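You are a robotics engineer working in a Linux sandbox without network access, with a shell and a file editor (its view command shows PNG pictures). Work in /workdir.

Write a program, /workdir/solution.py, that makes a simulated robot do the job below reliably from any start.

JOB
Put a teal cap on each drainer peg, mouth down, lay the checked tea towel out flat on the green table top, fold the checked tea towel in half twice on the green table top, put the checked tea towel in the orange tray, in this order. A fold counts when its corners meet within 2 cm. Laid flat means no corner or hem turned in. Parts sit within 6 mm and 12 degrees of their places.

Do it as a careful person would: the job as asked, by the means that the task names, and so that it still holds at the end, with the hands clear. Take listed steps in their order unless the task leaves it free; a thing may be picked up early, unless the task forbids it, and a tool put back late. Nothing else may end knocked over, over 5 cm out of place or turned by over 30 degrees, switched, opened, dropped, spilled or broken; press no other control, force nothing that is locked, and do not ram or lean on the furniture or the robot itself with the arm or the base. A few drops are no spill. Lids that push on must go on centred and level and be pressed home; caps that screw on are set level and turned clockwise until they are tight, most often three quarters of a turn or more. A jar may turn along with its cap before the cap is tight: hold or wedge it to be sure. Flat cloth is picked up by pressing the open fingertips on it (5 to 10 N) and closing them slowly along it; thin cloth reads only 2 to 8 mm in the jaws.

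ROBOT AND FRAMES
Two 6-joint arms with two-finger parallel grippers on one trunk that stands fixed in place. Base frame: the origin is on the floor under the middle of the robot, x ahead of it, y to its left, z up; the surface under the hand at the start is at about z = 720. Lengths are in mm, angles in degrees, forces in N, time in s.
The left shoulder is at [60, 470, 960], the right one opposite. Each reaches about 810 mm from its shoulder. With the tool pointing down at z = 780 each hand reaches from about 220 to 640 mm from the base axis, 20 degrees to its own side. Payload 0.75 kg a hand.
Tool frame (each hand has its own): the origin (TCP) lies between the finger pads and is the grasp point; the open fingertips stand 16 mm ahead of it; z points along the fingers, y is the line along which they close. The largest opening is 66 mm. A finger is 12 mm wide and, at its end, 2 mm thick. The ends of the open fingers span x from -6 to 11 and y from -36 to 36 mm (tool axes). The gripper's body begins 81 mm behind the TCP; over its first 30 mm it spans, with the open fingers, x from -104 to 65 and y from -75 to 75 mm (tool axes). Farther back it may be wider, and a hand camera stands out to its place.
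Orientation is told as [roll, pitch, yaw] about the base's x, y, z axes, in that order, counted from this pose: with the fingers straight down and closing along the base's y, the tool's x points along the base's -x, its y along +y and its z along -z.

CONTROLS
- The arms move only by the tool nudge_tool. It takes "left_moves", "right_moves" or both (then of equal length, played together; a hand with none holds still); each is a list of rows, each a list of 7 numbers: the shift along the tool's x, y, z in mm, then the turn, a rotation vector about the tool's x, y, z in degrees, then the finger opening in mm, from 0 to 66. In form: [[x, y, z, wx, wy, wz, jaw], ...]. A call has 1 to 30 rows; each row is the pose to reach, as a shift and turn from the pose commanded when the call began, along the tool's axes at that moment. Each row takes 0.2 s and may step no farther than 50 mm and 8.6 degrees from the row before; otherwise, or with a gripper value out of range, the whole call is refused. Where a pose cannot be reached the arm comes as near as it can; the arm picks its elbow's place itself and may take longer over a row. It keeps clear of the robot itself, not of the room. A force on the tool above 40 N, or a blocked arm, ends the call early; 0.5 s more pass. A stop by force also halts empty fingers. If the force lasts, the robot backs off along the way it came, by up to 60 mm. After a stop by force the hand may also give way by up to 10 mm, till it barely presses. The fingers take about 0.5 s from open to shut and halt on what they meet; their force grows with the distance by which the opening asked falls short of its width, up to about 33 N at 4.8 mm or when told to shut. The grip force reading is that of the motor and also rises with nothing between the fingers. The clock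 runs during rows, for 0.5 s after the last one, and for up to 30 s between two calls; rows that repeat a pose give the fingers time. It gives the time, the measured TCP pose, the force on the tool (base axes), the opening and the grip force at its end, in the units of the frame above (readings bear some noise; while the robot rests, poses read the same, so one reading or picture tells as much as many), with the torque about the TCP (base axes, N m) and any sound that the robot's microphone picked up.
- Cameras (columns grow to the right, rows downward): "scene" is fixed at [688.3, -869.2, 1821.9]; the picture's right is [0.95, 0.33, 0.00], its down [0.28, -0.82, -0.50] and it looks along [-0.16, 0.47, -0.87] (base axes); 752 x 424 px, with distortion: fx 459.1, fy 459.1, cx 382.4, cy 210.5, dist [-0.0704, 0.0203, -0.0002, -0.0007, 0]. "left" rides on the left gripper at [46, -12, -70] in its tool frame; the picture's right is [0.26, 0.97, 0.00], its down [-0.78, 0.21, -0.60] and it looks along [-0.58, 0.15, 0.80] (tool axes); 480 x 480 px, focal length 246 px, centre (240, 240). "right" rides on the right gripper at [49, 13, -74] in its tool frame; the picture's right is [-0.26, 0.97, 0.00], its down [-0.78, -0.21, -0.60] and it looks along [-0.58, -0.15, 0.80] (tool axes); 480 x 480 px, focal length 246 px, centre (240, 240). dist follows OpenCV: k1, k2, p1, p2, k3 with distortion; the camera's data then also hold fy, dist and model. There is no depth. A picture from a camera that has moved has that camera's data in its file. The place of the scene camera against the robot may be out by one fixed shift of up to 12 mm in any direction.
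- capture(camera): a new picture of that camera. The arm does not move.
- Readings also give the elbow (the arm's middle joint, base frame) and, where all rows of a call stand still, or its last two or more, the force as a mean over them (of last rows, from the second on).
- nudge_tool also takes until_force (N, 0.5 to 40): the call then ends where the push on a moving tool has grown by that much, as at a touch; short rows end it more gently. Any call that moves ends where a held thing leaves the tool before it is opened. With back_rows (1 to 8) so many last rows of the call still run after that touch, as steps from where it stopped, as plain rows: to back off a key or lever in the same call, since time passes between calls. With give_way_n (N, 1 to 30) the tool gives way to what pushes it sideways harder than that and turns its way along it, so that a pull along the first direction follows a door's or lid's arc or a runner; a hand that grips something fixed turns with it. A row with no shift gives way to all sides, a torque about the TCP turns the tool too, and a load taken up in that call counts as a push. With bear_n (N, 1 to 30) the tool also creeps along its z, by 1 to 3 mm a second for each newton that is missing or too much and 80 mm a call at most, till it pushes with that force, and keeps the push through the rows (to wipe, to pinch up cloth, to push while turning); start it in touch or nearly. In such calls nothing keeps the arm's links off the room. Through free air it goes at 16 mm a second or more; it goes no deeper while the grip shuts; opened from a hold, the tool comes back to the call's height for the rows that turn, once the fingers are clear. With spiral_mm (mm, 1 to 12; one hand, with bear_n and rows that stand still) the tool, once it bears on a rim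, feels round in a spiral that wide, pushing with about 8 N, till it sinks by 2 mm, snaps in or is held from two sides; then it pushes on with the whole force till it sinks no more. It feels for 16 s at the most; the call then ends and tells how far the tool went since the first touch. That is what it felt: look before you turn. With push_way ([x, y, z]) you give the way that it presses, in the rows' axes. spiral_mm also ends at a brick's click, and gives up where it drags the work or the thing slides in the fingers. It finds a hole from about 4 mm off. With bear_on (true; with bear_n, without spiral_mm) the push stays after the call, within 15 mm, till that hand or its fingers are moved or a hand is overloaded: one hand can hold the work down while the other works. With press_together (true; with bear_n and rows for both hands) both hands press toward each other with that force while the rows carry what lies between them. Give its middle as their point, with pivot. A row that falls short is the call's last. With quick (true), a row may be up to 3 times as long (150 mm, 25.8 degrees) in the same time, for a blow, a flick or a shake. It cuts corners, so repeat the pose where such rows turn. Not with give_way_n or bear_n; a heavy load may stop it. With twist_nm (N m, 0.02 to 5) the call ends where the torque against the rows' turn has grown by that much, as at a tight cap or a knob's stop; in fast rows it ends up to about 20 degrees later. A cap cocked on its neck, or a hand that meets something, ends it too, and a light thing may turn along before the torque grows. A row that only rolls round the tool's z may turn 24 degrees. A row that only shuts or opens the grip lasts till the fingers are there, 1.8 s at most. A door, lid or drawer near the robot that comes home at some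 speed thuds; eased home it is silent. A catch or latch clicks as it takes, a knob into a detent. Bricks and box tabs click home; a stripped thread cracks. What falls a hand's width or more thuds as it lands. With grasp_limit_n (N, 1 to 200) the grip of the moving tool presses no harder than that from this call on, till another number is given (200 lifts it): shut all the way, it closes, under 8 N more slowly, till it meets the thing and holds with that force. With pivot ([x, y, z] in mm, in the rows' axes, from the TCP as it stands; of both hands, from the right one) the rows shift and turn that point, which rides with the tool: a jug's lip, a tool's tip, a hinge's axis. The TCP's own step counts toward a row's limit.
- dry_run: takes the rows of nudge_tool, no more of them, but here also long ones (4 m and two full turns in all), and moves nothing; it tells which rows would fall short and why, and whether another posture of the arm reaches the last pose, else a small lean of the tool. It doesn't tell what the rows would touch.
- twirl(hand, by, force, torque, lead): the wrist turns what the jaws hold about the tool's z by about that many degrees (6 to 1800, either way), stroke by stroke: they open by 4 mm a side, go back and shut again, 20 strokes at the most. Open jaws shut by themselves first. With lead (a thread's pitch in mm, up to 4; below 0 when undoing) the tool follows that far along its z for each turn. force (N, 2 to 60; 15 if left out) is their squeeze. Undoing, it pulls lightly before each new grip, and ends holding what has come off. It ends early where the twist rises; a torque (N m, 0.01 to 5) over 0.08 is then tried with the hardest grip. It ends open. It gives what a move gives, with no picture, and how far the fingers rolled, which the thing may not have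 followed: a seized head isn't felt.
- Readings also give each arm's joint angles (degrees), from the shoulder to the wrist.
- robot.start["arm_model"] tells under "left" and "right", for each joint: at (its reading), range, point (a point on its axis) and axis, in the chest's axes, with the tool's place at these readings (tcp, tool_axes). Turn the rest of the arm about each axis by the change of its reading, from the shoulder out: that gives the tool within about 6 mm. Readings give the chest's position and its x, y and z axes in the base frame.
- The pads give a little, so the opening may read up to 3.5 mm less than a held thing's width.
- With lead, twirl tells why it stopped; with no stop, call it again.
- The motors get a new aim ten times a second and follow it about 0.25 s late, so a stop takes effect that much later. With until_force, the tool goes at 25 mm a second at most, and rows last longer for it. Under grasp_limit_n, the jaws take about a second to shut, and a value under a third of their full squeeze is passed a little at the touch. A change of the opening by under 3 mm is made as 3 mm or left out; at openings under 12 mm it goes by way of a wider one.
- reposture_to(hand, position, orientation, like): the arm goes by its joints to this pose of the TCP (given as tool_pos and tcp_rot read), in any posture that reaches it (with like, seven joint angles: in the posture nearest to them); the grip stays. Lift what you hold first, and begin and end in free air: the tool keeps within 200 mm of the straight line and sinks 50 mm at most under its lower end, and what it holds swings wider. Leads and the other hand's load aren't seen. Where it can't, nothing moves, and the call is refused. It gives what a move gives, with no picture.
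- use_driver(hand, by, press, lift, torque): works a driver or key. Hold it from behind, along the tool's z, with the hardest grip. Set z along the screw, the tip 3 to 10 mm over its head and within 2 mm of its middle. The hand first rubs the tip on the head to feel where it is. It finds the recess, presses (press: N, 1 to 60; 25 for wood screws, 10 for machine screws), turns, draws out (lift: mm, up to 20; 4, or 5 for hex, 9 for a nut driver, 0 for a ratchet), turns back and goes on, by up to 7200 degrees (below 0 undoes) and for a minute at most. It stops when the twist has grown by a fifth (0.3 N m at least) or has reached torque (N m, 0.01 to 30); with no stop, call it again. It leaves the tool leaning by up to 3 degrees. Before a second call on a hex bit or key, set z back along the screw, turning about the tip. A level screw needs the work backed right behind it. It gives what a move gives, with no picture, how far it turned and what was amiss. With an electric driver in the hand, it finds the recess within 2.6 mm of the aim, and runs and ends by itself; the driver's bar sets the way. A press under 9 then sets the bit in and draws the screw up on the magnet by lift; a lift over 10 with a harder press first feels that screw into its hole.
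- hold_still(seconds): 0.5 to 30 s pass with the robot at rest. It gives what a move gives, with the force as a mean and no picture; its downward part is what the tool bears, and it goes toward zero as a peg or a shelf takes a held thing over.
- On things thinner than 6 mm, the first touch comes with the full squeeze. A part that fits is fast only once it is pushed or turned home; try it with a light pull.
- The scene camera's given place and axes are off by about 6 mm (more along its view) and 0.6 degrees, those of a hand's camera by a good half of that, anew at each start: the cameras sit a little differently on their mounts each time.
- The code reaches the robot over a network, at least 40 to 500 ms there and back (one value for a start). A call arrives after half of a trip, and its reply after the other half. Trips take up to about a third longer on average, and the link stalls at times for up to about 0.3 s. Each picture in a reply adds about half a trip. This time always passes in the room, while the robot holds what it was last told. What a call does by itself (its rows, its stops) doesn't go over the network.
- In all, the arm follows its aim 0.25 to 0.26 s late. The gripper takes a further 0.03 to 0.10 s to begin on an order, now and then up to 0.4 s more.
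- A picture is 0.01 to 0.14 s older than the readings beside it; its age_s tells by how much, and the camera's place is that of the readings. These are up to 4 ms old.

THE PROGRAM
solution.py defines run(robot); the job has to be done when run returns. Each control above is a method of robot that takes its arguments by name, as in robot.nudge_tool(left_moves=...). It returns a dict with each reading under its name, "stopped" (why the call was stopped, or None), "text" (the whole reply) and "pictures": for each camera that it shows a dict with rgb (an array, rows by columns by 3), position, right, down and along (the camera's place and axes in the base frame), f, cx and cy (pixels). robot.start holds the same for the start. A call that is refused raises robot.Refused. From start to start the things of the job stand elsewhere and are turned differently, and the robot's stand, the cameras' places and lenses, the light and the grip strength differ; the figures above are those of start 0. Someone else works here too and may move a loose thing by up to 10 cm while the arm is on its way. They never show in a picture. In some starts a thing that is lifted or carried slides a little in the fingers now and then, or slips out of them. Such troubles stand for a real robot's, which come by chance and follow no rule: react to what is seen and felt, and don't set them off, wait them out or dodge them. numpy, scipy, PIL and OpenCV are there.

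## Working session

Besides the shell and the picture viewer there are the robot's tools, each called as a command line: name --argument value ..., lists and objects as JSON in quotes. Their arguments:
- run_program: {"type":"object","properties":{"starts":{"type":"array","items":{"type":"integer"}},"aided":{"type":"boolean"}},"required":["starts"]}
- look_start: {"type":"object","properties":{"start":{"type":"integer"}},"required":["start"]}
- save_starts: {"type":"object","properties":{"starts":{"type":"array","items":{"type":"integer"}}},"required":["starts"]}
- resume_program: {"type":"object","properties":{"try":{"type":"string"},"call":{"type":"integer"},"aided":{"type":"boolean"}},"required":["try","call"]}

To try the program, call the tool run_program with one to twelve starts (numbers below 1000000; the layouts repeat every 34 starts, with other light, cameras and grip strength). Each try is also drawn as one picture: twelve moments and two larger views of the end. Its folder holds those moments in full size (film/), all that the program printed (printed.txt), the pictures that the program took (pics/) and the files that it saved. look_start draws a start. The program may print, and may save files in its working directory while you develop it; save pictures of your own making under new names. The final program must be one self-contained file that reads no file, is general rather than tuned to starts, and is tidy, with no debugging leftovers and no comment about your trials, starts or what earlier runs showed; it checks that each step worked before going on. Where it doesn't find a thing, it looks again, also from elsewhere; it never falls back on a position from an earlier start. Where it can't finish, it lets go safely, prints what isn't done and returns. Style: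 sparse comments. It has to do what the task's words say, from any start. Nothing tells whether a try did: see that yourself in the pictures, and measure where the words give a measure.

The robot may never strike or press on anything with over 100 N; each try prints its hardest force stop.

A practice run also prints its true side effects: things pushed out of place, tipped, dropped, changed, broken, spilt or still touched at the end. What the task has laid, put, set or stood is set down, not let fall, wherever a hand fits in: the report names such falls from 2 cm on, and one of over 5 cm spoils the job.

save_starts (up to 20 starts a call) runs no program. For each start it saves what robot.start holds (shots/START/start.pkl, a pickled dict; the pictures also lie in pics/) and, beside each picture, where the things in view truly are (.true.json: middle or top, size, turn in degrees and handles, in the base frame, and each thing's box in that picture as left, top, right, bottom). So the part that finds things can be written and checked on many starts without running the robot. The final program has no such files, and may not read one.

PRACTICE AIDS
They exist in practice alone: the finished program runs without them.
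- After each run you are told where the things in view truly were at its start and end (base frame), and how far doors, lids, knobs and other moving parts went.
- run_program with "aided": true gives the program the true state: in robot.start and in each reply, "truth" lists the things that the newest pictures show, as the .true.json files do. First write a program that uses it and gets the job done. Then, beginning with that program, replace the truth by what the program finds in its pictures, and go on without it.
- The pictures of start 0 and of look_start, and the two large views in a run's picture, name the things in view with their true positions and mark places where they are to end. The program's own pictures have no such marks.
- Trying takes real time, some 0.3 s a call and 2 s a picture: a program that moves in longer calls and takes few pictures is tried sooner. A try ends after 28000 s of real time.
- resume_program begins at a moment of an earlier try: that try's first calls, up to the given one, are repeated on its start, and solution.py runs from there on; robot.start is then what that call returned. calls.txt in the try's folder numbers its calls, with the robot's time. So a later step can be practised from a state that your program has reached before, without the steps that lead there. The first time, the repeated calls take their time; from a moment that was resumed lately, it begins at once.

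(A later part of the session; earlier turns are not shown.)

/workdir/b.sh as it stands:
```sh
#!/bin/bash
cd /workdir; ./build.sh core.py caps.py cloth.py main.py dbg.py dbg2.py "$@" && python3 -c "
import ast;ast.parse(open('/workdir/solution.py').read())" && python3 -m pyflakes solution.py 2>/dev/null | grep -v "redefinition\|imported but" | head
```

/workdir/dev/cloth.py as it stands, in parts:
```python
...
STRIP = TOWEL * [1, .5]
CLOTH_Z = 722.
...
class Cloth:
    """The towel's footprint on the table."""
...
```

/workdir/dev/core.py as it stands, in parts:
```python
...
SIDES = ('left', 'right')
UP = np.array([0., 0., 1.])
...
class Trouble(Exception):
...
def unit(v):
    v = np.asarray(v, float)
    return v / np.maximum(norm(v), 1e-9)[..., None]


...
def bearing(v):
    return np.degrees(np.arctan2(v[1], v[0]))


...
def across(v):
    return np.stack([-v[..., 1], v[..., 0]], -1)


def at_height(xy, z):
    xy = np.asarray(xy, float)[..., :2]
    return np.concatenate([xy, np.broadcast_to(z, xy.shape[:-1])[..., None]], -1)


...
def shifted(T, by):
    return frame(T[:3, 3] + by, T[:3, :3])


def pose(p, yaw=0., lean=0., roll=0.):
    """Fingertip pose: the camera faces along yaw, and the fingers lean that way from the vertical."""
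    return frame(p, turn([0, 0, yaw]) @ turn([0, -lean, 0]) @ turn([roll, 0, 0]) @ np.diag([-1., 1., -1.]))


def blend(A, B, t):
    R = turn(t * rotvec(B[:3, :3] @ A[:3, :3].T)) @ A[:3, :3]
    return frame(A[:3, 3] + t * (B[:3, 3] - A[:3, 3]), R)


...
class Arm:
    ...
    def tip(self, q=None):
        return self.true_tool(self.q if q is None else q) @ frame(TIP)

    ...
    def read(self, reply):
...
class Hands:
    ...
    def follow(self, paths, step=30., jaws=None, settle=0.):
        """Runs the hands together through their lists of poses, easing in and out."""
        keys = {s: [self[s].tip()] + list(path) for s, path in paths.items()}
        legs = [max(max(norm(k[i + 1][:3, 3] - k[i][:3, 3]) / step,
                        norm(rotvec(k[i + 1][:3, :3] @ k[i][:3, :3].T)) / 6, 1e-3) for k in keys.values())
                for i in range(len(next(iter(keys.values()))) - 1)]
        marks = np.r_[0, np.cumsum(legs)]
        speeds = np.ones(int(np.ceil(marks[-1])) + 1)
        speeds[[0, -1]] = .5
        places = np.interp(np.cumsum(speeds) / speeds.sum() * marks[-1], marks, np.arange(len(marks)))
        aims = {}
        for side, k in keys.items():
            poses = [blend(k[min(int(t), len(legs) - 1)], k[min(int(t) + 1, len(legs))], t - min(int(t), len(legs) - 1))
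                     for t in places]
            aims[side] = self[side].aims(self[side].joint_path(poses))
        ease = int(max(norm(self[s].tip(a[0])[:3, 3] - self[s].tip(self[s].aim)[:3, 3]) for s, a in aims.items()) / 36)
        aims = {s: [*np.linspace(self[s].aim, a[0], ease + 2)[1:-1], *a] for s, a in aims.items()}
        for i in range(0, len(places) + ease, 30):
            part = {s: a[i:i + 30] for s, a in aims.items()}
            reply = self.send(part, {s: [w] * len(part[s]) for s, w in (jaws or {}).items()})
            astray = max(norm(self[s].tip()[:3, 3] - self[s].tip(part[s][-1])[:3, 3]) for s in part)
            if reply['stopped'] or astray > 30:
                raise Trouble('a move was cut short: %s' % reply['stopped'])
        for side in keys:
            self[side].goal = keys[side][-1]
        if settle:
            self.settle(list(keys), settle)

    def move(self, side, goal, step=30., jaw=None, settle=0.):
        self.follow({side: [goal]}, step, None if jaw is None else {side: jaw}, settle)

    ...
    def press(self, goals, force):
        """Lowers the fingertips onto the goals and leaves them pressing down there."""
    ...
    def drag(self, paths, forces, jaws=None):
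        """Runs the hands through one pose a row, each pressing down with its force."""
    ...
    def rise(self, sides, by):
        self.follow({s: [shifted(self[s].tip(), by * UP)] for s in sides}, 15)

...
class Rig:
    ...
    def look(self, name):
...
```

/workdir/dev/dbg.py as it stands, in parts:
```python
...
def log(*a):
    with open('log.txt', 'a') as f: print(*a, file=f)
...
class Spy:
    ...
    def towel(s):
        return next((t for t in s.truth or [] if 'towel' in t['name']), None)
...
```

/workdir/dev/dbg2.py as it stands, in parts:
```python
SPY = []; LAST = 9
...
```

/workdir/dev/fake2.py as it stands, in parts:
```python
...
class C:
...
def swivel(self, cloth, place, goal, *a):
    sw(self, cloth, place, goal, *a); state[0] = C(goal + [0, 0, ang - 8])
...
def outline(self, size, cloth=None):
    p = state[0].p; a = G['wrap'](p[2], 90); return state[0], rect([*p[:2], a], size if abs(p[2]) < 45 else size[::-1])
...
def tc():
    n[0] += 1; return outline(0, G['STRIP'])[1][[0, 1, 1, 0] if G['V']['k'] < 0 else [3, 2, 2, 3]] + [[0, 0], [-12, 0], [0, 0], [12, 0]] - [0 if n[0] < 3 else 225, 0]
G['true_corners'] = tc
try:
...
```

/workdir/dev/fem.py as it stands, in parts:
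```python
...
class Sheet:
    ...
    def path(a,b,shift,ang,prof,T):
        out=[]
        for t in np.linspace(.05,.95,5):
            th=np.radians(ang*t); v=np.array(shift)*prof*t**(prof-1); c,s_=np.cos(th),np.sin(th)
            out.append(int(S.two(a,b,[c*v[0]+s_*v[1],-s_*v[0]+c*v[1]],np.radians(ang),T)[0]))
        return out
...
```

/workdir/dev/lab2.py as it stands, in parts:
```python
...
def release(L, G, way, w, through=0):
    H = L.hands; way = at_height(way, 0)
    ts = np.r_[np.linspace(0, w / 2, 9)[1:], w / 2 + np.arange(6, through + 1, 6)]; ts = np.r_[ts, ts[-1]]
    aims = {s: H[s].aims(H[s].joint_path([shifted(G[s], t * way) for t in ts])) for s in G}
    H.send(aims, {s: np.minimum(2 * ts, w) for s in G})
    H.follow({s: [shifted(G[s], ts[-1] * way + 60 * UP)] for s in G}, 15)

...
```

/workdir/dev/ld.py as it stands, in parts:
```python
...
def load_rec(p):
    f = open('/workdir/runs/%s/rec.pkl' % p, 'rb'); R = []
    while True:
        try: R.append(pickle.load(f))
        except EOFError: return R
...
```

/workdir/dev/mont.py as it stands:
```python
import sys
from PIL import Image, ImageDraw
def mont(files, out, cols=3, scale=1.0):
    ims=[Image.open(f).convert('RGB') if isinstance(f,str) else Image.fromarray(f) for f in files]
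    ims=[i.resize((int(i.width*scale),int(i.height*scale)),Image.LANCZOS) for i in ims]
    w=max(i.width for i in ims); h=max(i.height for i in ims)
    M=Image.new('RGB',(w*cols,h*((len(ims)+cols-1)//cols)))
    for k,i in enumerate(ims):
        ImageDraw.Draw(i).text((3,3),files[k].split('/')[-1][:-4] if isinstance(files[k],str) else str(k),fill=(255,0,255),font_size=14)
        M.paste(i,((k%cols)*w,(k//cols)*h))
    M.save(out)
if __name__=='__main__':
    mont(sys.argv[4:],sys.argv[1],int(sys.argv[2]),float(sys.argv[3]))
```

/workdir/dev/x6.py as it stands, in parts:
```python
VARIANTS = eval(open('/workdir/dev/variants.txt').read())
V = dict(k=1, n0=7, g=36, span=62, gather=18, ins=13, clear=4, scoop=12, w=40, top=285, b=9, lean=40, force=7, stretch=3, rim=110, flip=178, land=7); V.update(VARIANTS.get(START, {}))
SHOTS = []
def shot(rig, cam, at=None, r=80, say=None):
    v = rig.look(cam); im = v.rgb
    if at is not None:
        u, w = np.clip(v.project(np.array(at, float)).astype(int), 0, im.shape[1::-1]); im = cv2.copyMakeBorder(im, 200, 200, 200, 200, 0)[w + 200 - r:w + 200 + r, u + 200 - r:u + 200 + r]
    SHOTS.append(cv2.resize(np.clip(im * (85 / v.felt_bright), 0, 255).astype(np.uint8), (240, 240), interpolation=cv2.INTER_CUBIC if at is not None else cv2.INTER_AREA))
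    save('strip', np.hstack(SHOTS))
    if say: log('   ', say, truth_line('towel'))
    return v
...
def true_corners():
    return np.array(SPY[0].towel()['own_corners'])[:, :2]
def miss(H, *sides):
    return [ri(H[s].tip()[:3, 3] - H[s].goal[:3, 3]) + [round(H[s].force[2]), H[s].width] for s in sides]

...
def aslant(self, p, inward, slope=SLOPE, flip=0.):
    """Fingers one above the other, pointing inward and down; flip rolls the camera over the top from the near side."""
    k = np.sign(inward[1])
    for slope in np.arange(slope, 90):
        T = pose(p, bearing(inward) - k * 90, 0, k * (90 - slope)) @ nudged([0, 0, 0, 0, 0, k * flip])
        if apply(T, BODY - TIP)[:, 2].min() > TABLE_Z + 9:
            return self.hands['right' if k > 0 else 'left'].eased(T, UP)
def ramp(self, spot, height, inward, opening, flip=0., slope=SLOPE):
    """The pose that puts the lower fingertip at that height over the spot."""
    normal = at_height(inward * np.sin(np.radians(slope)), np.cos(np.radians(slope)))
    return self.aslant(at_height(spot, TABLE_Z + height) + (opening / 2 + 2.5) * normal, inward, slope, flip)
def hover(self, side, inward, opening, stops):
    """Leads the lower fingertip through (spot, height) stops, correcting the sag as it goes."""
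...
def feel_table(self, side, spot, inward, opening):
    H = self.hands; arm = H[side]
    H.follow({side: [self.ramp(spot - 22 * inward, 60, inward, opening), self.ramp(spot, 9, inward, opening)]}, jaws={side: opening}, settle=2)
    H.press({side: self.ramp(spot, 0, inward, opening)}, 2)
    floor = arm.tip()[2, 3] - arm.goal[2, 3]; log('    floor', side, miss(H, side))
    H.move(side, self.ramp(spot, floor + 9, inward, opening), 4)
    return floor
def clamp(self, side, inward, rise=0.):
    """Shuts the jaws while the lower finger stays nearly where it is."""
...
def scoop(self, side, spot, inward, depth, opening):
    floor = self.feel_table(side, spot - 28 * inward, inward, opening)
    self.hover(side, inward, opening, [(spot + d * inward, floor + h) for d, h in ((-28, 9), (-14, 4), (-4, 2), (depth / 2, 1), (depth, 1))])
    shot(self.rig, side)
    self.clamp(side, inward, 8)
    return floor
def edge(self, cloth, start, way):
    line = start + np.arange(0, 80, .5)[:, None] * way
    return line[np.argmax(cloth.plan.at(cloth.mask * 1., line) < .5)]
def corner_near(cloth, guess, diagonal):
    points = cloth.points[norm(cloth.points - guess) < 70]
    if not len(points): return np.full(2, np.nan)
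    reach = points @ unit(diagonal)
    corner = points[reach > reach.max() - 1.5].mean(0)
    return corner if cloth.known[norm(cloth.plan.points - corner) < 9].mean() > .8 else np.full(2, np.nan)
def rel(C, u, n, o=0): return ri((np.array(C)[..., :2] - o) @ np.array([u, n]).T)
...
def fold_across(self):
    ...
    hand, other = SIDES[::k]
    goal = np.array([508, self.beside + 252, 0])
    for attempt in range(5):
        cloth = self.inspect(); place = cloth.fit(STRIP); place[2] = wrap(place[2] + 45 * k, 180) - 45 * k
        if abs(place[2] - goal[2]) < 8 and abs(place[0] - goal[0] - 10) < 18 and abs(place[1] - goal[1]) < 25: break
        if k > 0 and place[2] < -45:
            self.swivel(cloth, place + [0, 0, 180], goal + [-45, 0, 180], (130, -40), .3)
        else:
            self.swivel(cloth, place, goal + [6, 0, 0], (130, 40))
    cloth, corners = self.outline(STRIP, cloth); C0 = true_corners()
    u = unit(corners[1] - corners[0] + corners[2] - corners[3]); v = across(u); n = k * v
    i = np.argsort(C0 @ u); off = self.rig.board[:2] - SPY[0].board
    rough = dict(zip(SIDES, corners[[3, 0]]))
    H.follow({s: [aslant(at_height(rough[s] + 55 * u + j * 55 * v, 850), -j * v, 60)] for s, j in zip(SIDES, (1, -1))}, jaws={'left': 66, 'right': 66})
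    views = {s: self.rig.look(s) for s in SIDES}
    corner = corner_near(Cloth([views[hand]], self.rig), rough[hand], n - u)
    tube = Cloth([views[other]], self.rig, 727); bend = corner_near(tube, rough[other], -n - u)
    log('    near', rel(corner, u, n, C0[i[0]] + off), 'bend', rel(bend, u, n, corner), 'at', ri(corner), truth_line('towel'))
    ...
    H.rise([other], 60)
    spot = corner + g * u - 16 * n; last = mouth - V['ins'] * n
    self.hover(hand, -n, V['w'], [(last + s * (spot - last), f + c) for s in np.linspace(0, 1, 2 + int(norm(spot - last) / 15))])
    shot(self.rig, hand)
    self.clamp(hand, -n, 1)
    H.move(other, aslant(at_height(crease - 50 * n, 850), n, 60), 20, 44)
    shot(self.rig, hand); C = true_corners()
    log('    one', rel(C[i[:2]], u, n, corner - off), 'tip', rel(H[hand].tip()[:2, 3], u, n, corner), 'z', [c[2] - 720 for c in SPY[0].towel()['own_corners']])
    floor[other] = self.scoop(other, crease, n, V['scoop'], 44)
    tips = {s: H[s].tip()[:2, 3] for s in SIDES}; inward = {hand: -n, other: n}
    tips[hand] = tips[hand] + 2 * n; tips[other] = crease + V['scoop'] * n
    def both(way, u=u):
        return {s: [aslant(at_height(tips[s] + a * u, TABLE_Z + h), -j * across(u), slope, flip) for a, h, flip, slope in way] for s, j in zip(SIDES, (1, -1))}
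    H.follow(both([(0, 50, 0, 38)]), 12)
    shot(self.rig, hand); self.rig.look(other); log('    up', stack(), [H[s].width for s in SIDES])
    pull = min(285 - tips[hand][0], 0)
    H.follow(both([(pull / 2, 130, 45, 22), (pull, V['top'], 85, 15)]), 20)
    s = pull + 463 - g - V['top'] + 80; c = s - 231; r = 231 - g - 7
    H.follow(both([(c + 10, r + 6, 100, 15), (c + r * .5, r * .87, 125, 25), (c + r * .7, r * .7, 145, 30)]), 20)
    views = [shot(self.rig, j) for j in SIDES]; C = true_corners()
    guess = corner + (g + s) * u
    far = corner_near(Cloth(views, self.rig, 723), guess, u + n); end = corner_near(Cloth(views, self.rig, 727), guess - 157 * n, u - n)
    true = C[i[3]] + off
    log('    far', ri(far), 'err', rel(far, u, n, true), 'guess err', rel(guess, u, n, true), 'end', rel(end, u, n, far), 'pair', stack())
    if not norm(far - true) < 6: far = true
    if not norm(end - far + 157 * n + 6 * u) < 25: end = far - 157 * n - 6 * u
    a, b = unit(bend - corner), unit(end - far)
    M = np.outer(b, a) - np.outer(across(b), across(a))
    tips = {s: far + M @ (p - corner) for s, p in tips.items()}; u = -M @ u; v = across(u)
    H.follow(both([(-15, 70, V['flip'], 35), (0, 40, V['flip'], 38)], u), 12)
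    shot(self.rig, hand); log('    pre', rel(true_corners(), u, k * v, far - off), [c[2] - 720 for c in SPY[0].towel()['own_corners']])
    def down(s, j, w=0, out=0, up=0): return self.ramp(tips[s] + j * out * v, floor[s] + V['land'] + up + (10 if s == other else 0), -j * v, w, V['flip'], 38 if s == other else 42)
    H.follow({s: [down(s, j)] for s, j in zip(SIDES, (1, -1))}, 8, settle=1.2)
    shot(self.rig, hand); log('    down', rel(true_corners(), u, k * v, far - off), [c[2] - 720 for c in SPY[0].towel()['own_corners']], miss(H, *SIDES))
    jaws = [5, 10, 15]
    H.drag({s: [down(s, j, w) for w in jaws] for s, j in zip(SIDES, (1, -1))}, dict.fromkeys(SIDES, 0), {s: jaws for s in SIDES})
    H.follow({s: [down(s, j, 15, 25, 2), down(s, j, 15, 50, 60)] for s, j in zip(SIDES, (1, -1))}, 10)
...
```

View /workdir/v/m.png

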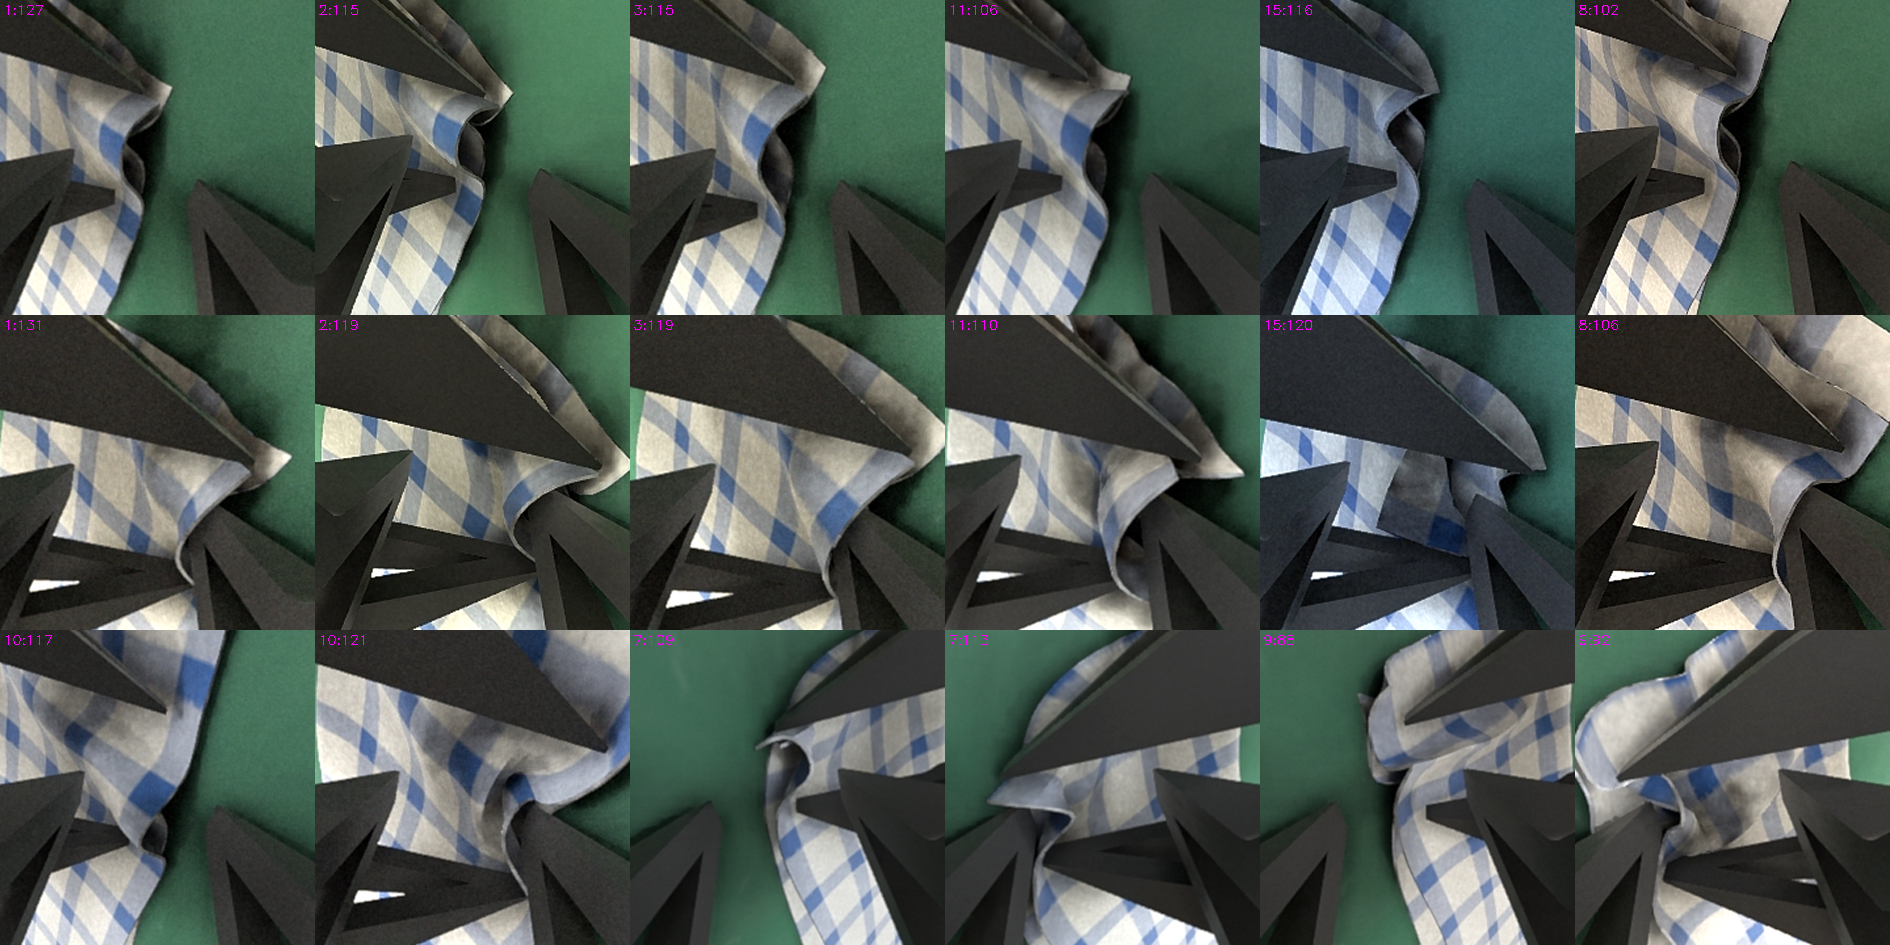

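```bash
cd /workdir
python3 - <<'E'
import sys; sys.path.insert(0,'dev')
from ld import *
for s in (6,8):
    R=load_rec('031_start%d'%s); print(len(R))
    for n in range(len(R)-6,len(R)):
        a,k,q=R[n]
        if a!='capture': print(n,{x:len(v) for x,v in k.items() if 'moves' in x},q['left_tool_pos'],q['right_tool_pos'],q['left_ft_force'],q['right_ft_force'],q['right_joint angles'],q['left_joint angles'])
    print([l[:300] for l in R[-1][2]['text'].split('\n') if not l.startswith(('left_','right_','chest'))])
E
```

```text
35
29 {'left_moves': 3, 'right_moves': 3} [648.0, 243.9, 752.8] [274.5, 176.4, 736.7] [-11.0, 3.8, 3.7] [-0.8, -2.3, 3.2] [72.2, 64.6, 0.0, 52.6, -4.1, 26.9, 127.2] [21.0, 62.8, 0.0, 46.4, 0.2, 55.5, -37.6]
30 {'left_moves': 2} [642.5, 246.1, 740.7] [274.4, 176.3, 736.4] [20.5, -8.9, -6.2] [-0.5, -2.4, 3.2] [72.2, 64.6, 0.0, 52.6, -4.1, 26.9, 127.2] [21.0, 62.9, 0.0, 48.7, 0.2, 53.8, -37.6]
31 {'left_moves': 8, 'right_moves': 8} [644.5, 244.9, 741.5] [274.4, 179.0, 734.7] [-10.2, 4.9, 3.1] [-2.7, -11.2, 13.8] [72.1, 65.3, 0.0, 51.8, -2.8, 26.3, 126.5] [21.1, 63.6, 0.0, 47.0, 0.0, 54.8, -37.1]
32 {'left_moves': 30, 'right_moves': 30} [363.0, 248.6, 736.8] [552.9, -53.7, 737.8] [7.2, -4.2, 0.3] [-10.0, -6.0, 15.0] [40.9, 64.5, 0.0, 47.2, -3.1, 47.8, -16.6] [36.4, 31.0, 0.0, 115.4, -0.7, 32.5, 90.8]
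33 {'left_moves': 1, 'right_moves': 1} [362.8, 248.7, 736.8] [553.3, -53.5, 737.8] [6.6, -4.0, -0.1] [-8.9, -5.8, 15.0] [40.9, 64.5, 0.0, 47.2, -3.1, 47.7, -16.6] [36.4, 30.9, 0.0, 115.5, -0.7, 32.5, 90.9]
34 {'left_moves': 6, 'right_moves': 6} [365.8, 247.9, 810.0] [549.8, -60.3, 784.6] [-0.5, 1.4, -4.4] [0.8, 0.3, -4.8] [40.5, 59.1, 0.0, 48.3, -2.3, 53.9, -16.6] [36.4, 19.8, 0.0, 115.3, -1.3, 42.5, 91.1]
['time_s: 62.4', "left joints allow a turn about the tool's z of: [260.0, -80.0]", "right joints allow a turn about the tool's z of: [190.0, -160.0]"]
158
152 {'left_moves': 4, 'right_moves': 4} [461.5, 109.0, 753.0] [336.2, -1.1, 739.2] [-3.9, 4.0, 3.6] [2.7, 1.8, 3.6] [60.0, 59.0, 0.0, 55.7, -1.4, 70.0, 101.8] [41.5, 51.1, 0.0, 68.8, 1.3, 57.5, 1.7]
153 {'left_moves': 2} [458.4, 110.8, 749.4] [336.1, -1.2, 738.8] [6.6, -5.7, -1.7] [2.5, 1.6, 2.6] [60.0, 59.0, 0.0, 55.8, -1.4, 69.9, 101.8] [41.6, 51.1, 0.0, 69.6, 1.3, 57.2, 1.8]
154 {'left_moves': 8, 'right_moves': 8} [459.8, 109.4, 739.8] [336.7, 0.5, 737.8] [-7.6, 6.0, 9.6] [-3.7, -8.7, 17.0] [59.8, 58.7, 0.0, 56.5, -0.9, 68.5, 101.4] [41.6, 52.7, 0.0, 68.5, 1.3, 56.8, 1.8]
155 {'left_moves': 30, 'right_moves': 30} [493.8, 143.4, 739.7] [551.6, -14.5, 733.3] [-10.6, 7.8, 8.7] [-5.8, -1.7, 14.3] [42.8, 65.5, 0.0, 48.9, 0.1, 35.9, 8.3] [36.5, 53.7, 0.0, 66.4, 1.5, 58.0, 72.0]
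156 {'left_moves': 1, 'right_moves': 1} [493.9, 143.4, 739.7] [551.8, -14.5, 733.3] [-10.2, 7.1, 8.0] [-10.1, -5.3, 14.8] [42.8, 65.5, 0.0, 48.8, 0.1, 35.9, 8.3] [36.5, 53.7, 0.0, 66.4, 1.5, 58.0, 72.0]
157 {'left_moves': 6, 'right_moves': 6} [491.0, 145.4, 799.0] [546.6, -20.6, 780.0] [-0.3, 0.7, -5.3] [1.6, 0.2, -5.5] [42.7, 59.4, 0.0, 50.9, 0.1, 42.1, 8.8] [36.5, 47.5, 0.0, 66.1, 1.5, 65.5, 72.1]
['time_s: 316.1', "left joints allow a turn about the tool's z of: [240.0, -100.0]", "right joints allow a turn about the tool's z of: [160.0, -180.0]"]
```

```bash
cd /workdir && sed -i "s/if reply\['stopped'\] or astray > 30:/if reply['stopped'] or astray > 45:/" dev/core.py && python3 - <<'E'
s=open('dev/x6.py').read()
a=s.index("    cloth, corners = self.outline(STRIP, cloth); C0"); b=s.index("    floor[other] = self.scoop(")
new='''    for attempt in range(3):
        if attempt: V.update(V['next'][attempt - 1]); cloth = None
        cloth, corners = self.outline(STRIP, cloth); C0 = true_corners(); g = V['g']
        u = unit(corners[1] - corners[0] + corners[2] - corners[3]); v = across(u); n = k * v
        i = np.argsort(C0 @ u); off = self.rig.board[:2] - SPY[0].board
        rough = dict(zip(SIDES, corners[[3, 0]]))
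        H.follow({s: [aslant(at_height(rough[s] + 55 * u + j * 55 * v, 850), -j * v, 60)] for s, j in zip(SIDES, (1, -1))}, jaws={'left': 66, 'right': 66})
        views = {s: self.rig.look(s) for s in SIDES}
        corner = corner_near(Cloth([views[hand]], self.rig), rough[hand], n - u)
        tube = Cloth([views[other]], self.rig, 727); bend = corner_near(tube, rough[other], -n - u)
        log('  TRY', {x: V[x] for x in ('n0', 'b', 'push', 'pin', 'e', 'g')}, 'near', rel(corner, u, n, C0[i[0]] + off), 'bend', rel(bend, u, n, corner), rel(C0[i[1]] - C0[i[0]], u, n))
        if not np.isfinite(corner).all(): corner = C0[i[0]] + off
        if not np.isfinite(bend).all(): bend = corner + 10 * u - 157 * n
        crease = self.edge(tube, bend + 36 * u + 40 * n, -n)
        force, w, c = V['force'], V['w'], V['clear']
        hump = pose(at_height(corner + V['n0'] * u - V['b'] * n, CLOTH_Z + 1), bearing(n), V['lean'])
        pin = self.ramp(corner + (V['pin'] or 120) * u - 14 * n, 1, -n, 0)
        H.follow({other: [blend(H[other].tip(), shifted(hump, 110 * UP), .5)], hand: [shifted(pin, at_height(60 * n, 90))]}, jaws=dict.fromkeys(SIDES, 0))
        H.follow({other: [shifted(hump, 80 * UP), shifted(hump, 10 * UP)], hand: [shifted(pin, at_height(30 * n, 50)), shifted(pin, 10 * UP)]}, settle=1.2)
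        H.press({other: hump, hand: pin} if V['pin'] else {other: hump}, force); first = H[other].tip()[:2, 3]; b = miss(H, other)
        t = np.linspace(0, 1, 7)[1:]; shift = at_height((V['push'] + 4) * u, 0)
        H.drag({other: [shifted(hump, s * shift) for s in t]}, {other: force})
        pushed = (H[other].tip()[:2, 3] - first) @ u
        mouth = corner + ((H[other].tip()[:2, 3] - corner) @ u + V['e']) * u
        H.follow({hand: [shifted(pin, 12 * UP), shifted(pin, at_height(45 * n, 35))]}, 15)
        floor = {hand: self.feel_table(hand, mouth + 32 * n, -n, w)}; f = floor[hand]
        shot(self.rig, hand, [*mouth, 730], 110)
        self.hover(hand, -n, w, [(mouth - d * n, f + h) for d, h in ((-32, 9), (-10, c + 1), (V['ins'], c))])
        shot(self.rig, hand, [*mouth, 730], 140)
        spot = corner + g * u - 18 * n; last = mouth - V['ins'] * n
        H.drag({other: [shifted(hump, (1 - 1.15 * s) * shift) for s in t], hand: [self.ramp(last + s * (spot - last), f + c + 1, -n, w) for s in t]}, {other: force, hand: 0})
        moved = H[other].tip()[:2, 3] - first; log('    hump', b, 'pushed', round(pushed), 'moved', rel(moved, u, n), 'mouth', rel(mouth, u, n, corner))
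        H.rise([other], 60)
        self.clamp(hand, -n, 1)
        H.move(other, aslant(at_height(crease - 50 * n, 850), n, 60), 20, 44)
        held = H[hand].tip(); shot(self.rig, hand); C = true_corners(); Z = np.array([c[2] - 720 for c in SPY[0].towel()['own_corners']])[i[:2]]
        log('    one', rel(C[i[:2]], u, n, corner - off), 'tip', rel(H[hand].tip()[:2, 3], u, n, corner), 'z', Z, H[hand].width)
        if Z.min() > 4.5: break
        H.move(hand, shifted(held, 25 * UP), 10); shot(self.rig, hand)
        Z = np.array([c[2] - 720 for c in SPY[0].towel()['own_corners']])[i[:2]]; log('    lifted', Z)
        H.move(hand, held, 10)
        if Z.min() > 10: break
        H.drag({hand: [self.ramp(spot, f + 4, -n, w) for w in (5, 10, 15)]}, {hand: 0}, {hand: [5, 10, 15]})
        H.follow({hand: [self.ramp(spot + 30 * n, f + 6, -n, 15), self.ramp(spot + 60 * n, 90, -n, 15)]}, 12)
    else:
        raise Trouble('no scoop')
'''
s=s[:a]+new+s[b:]
s=s.replace("V = dict(k=1, n0=7, g=36, span=62, gather=18, ins=13, clear=4, scoop=12, w=40, top=285, b=9, lean=40, force=7,","V = dict(k=1, n0=7, g=44, push=22, pin=120, e=34, ins=13, clear=4, scoop=12, w=48, top=285, b=12, lean=40, force=4, next=[dict(push=32, pin=130, e=36, g=50), dict(n0=25, g=60)],")
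s=s.replace("    far = corner_near(","    shot(self.rig, 'scene', [*guess, 722], 50)\n    far = corner_near(")
s=s.replace("shot(self.rig, hand); self.rig.look(other); log('    up'","shot(self.rig, hand); log('    up'")
s=s.replace("tips = {s: far + M @ (p - corner) for s, p in tips.items()}; u = -M @ u; v = across(u)","tips = {s: far + M @ (p - corner) for s, p in tips.items()}; u = -M @ u; v = across(u); tips = {s: p - 3 * u for s, p in tips.items()}")
s=s.replace("        self.swivel(cloth, place, goal + [6, 0, 0], (130, 40))","        self.swivel(cloth, place, goal + [10, 0, 0], (130, 40))")
open('dev/x7.py','w').write(s)
E
cat > dev/variants.txt <<'E'
{1:dict(), 2:dict(push=32,e=36,g=48), 3:dict(pin=0), 6:dict(pin=100,push=18,e=32), 8:dict(n0=22,g=56), 10:dict(pin=0,push=34,e=32),
 11:dict(pin=145,push=28,e=40,g=50), 15:dict(b=22,push=26), 4:dict(k=-1,n0=22,g=56,next=[dict(push=34,pin=145), dict(b=22)]), 5:dict(k=-1,n0=22,g=58,pin=0,push=32,next=[dict(pin=140), dict(b=22)]), 7:dict(k=-1,n0=22,g=58,pin=140,push=30,next=[dict(pin=0), dict(b=22)]), 9:dict(n0=5,b=8,push=16,pin=110,e=32,g=40)}
E
echo "LAST = 4" >> dev/traces.py
sed -i "s/^G\['true_corners'\] = tc/G['true_corners'] = tc; spy.towel = lambda: dict(own_corners=[[0,0,730]]*4)/; s/n\[0\] < 3 else/n[0] < 3 else/" dev/fake2.py
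./b.sh x7.py; for a in "027_start15 8" "027_start6 8" "030_start7 8"; do python3 dev/fake2.py $a 2>&1 | tail -8; done; python3 dev/fake2.py 031_start7 8
```

```text
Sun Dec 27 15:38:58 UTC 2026
near 213 beside -200
t 134.69999999999993
t 192.79999999999993
left [  9.  -8.  46.   1.  27. -67.] [ 53.  66. 140. 121.  89. 144.]
right [ -15.    8.   47.  -10.   22. -106.] [ 62.  66. 126. 130.  92. 150.]
near 258 beside -249
t 123.99999999999997
t 180.3
left [ 11.  -8.  46.  -0.  26. -61.] [ 58.  66. 134. 122.  93. 152.]
right [ -17.    4.   45.  -11.   19. -115.] [ 62.  67. 132. 118.  94. 146.]
Traceback (most recent call last):
  File "/workdir/dev/fake2.py", line 6, in <module>
    R = G['load_rec']('/workdir/runs/%s/rec.pkl' % base)
  File "solution.py", line 1212, in load_rec
    f = open(p, 'rb'); R = []
FileNotFoundError: [Errno 2] No such file or directory: '/workdir/runs/030_start7/rec.pkl'
near 206 beside -199
t 116.59999999999995
t 178.39999999999995
left [  10.   -8.   47.   -1.   19. -119.] [ 55.  66. 144. 121.  85. 134.]
right [ -15.    9.   40.  -10.   30. -105.] [ 57.  67. 128. 130.  90. 167.]
```

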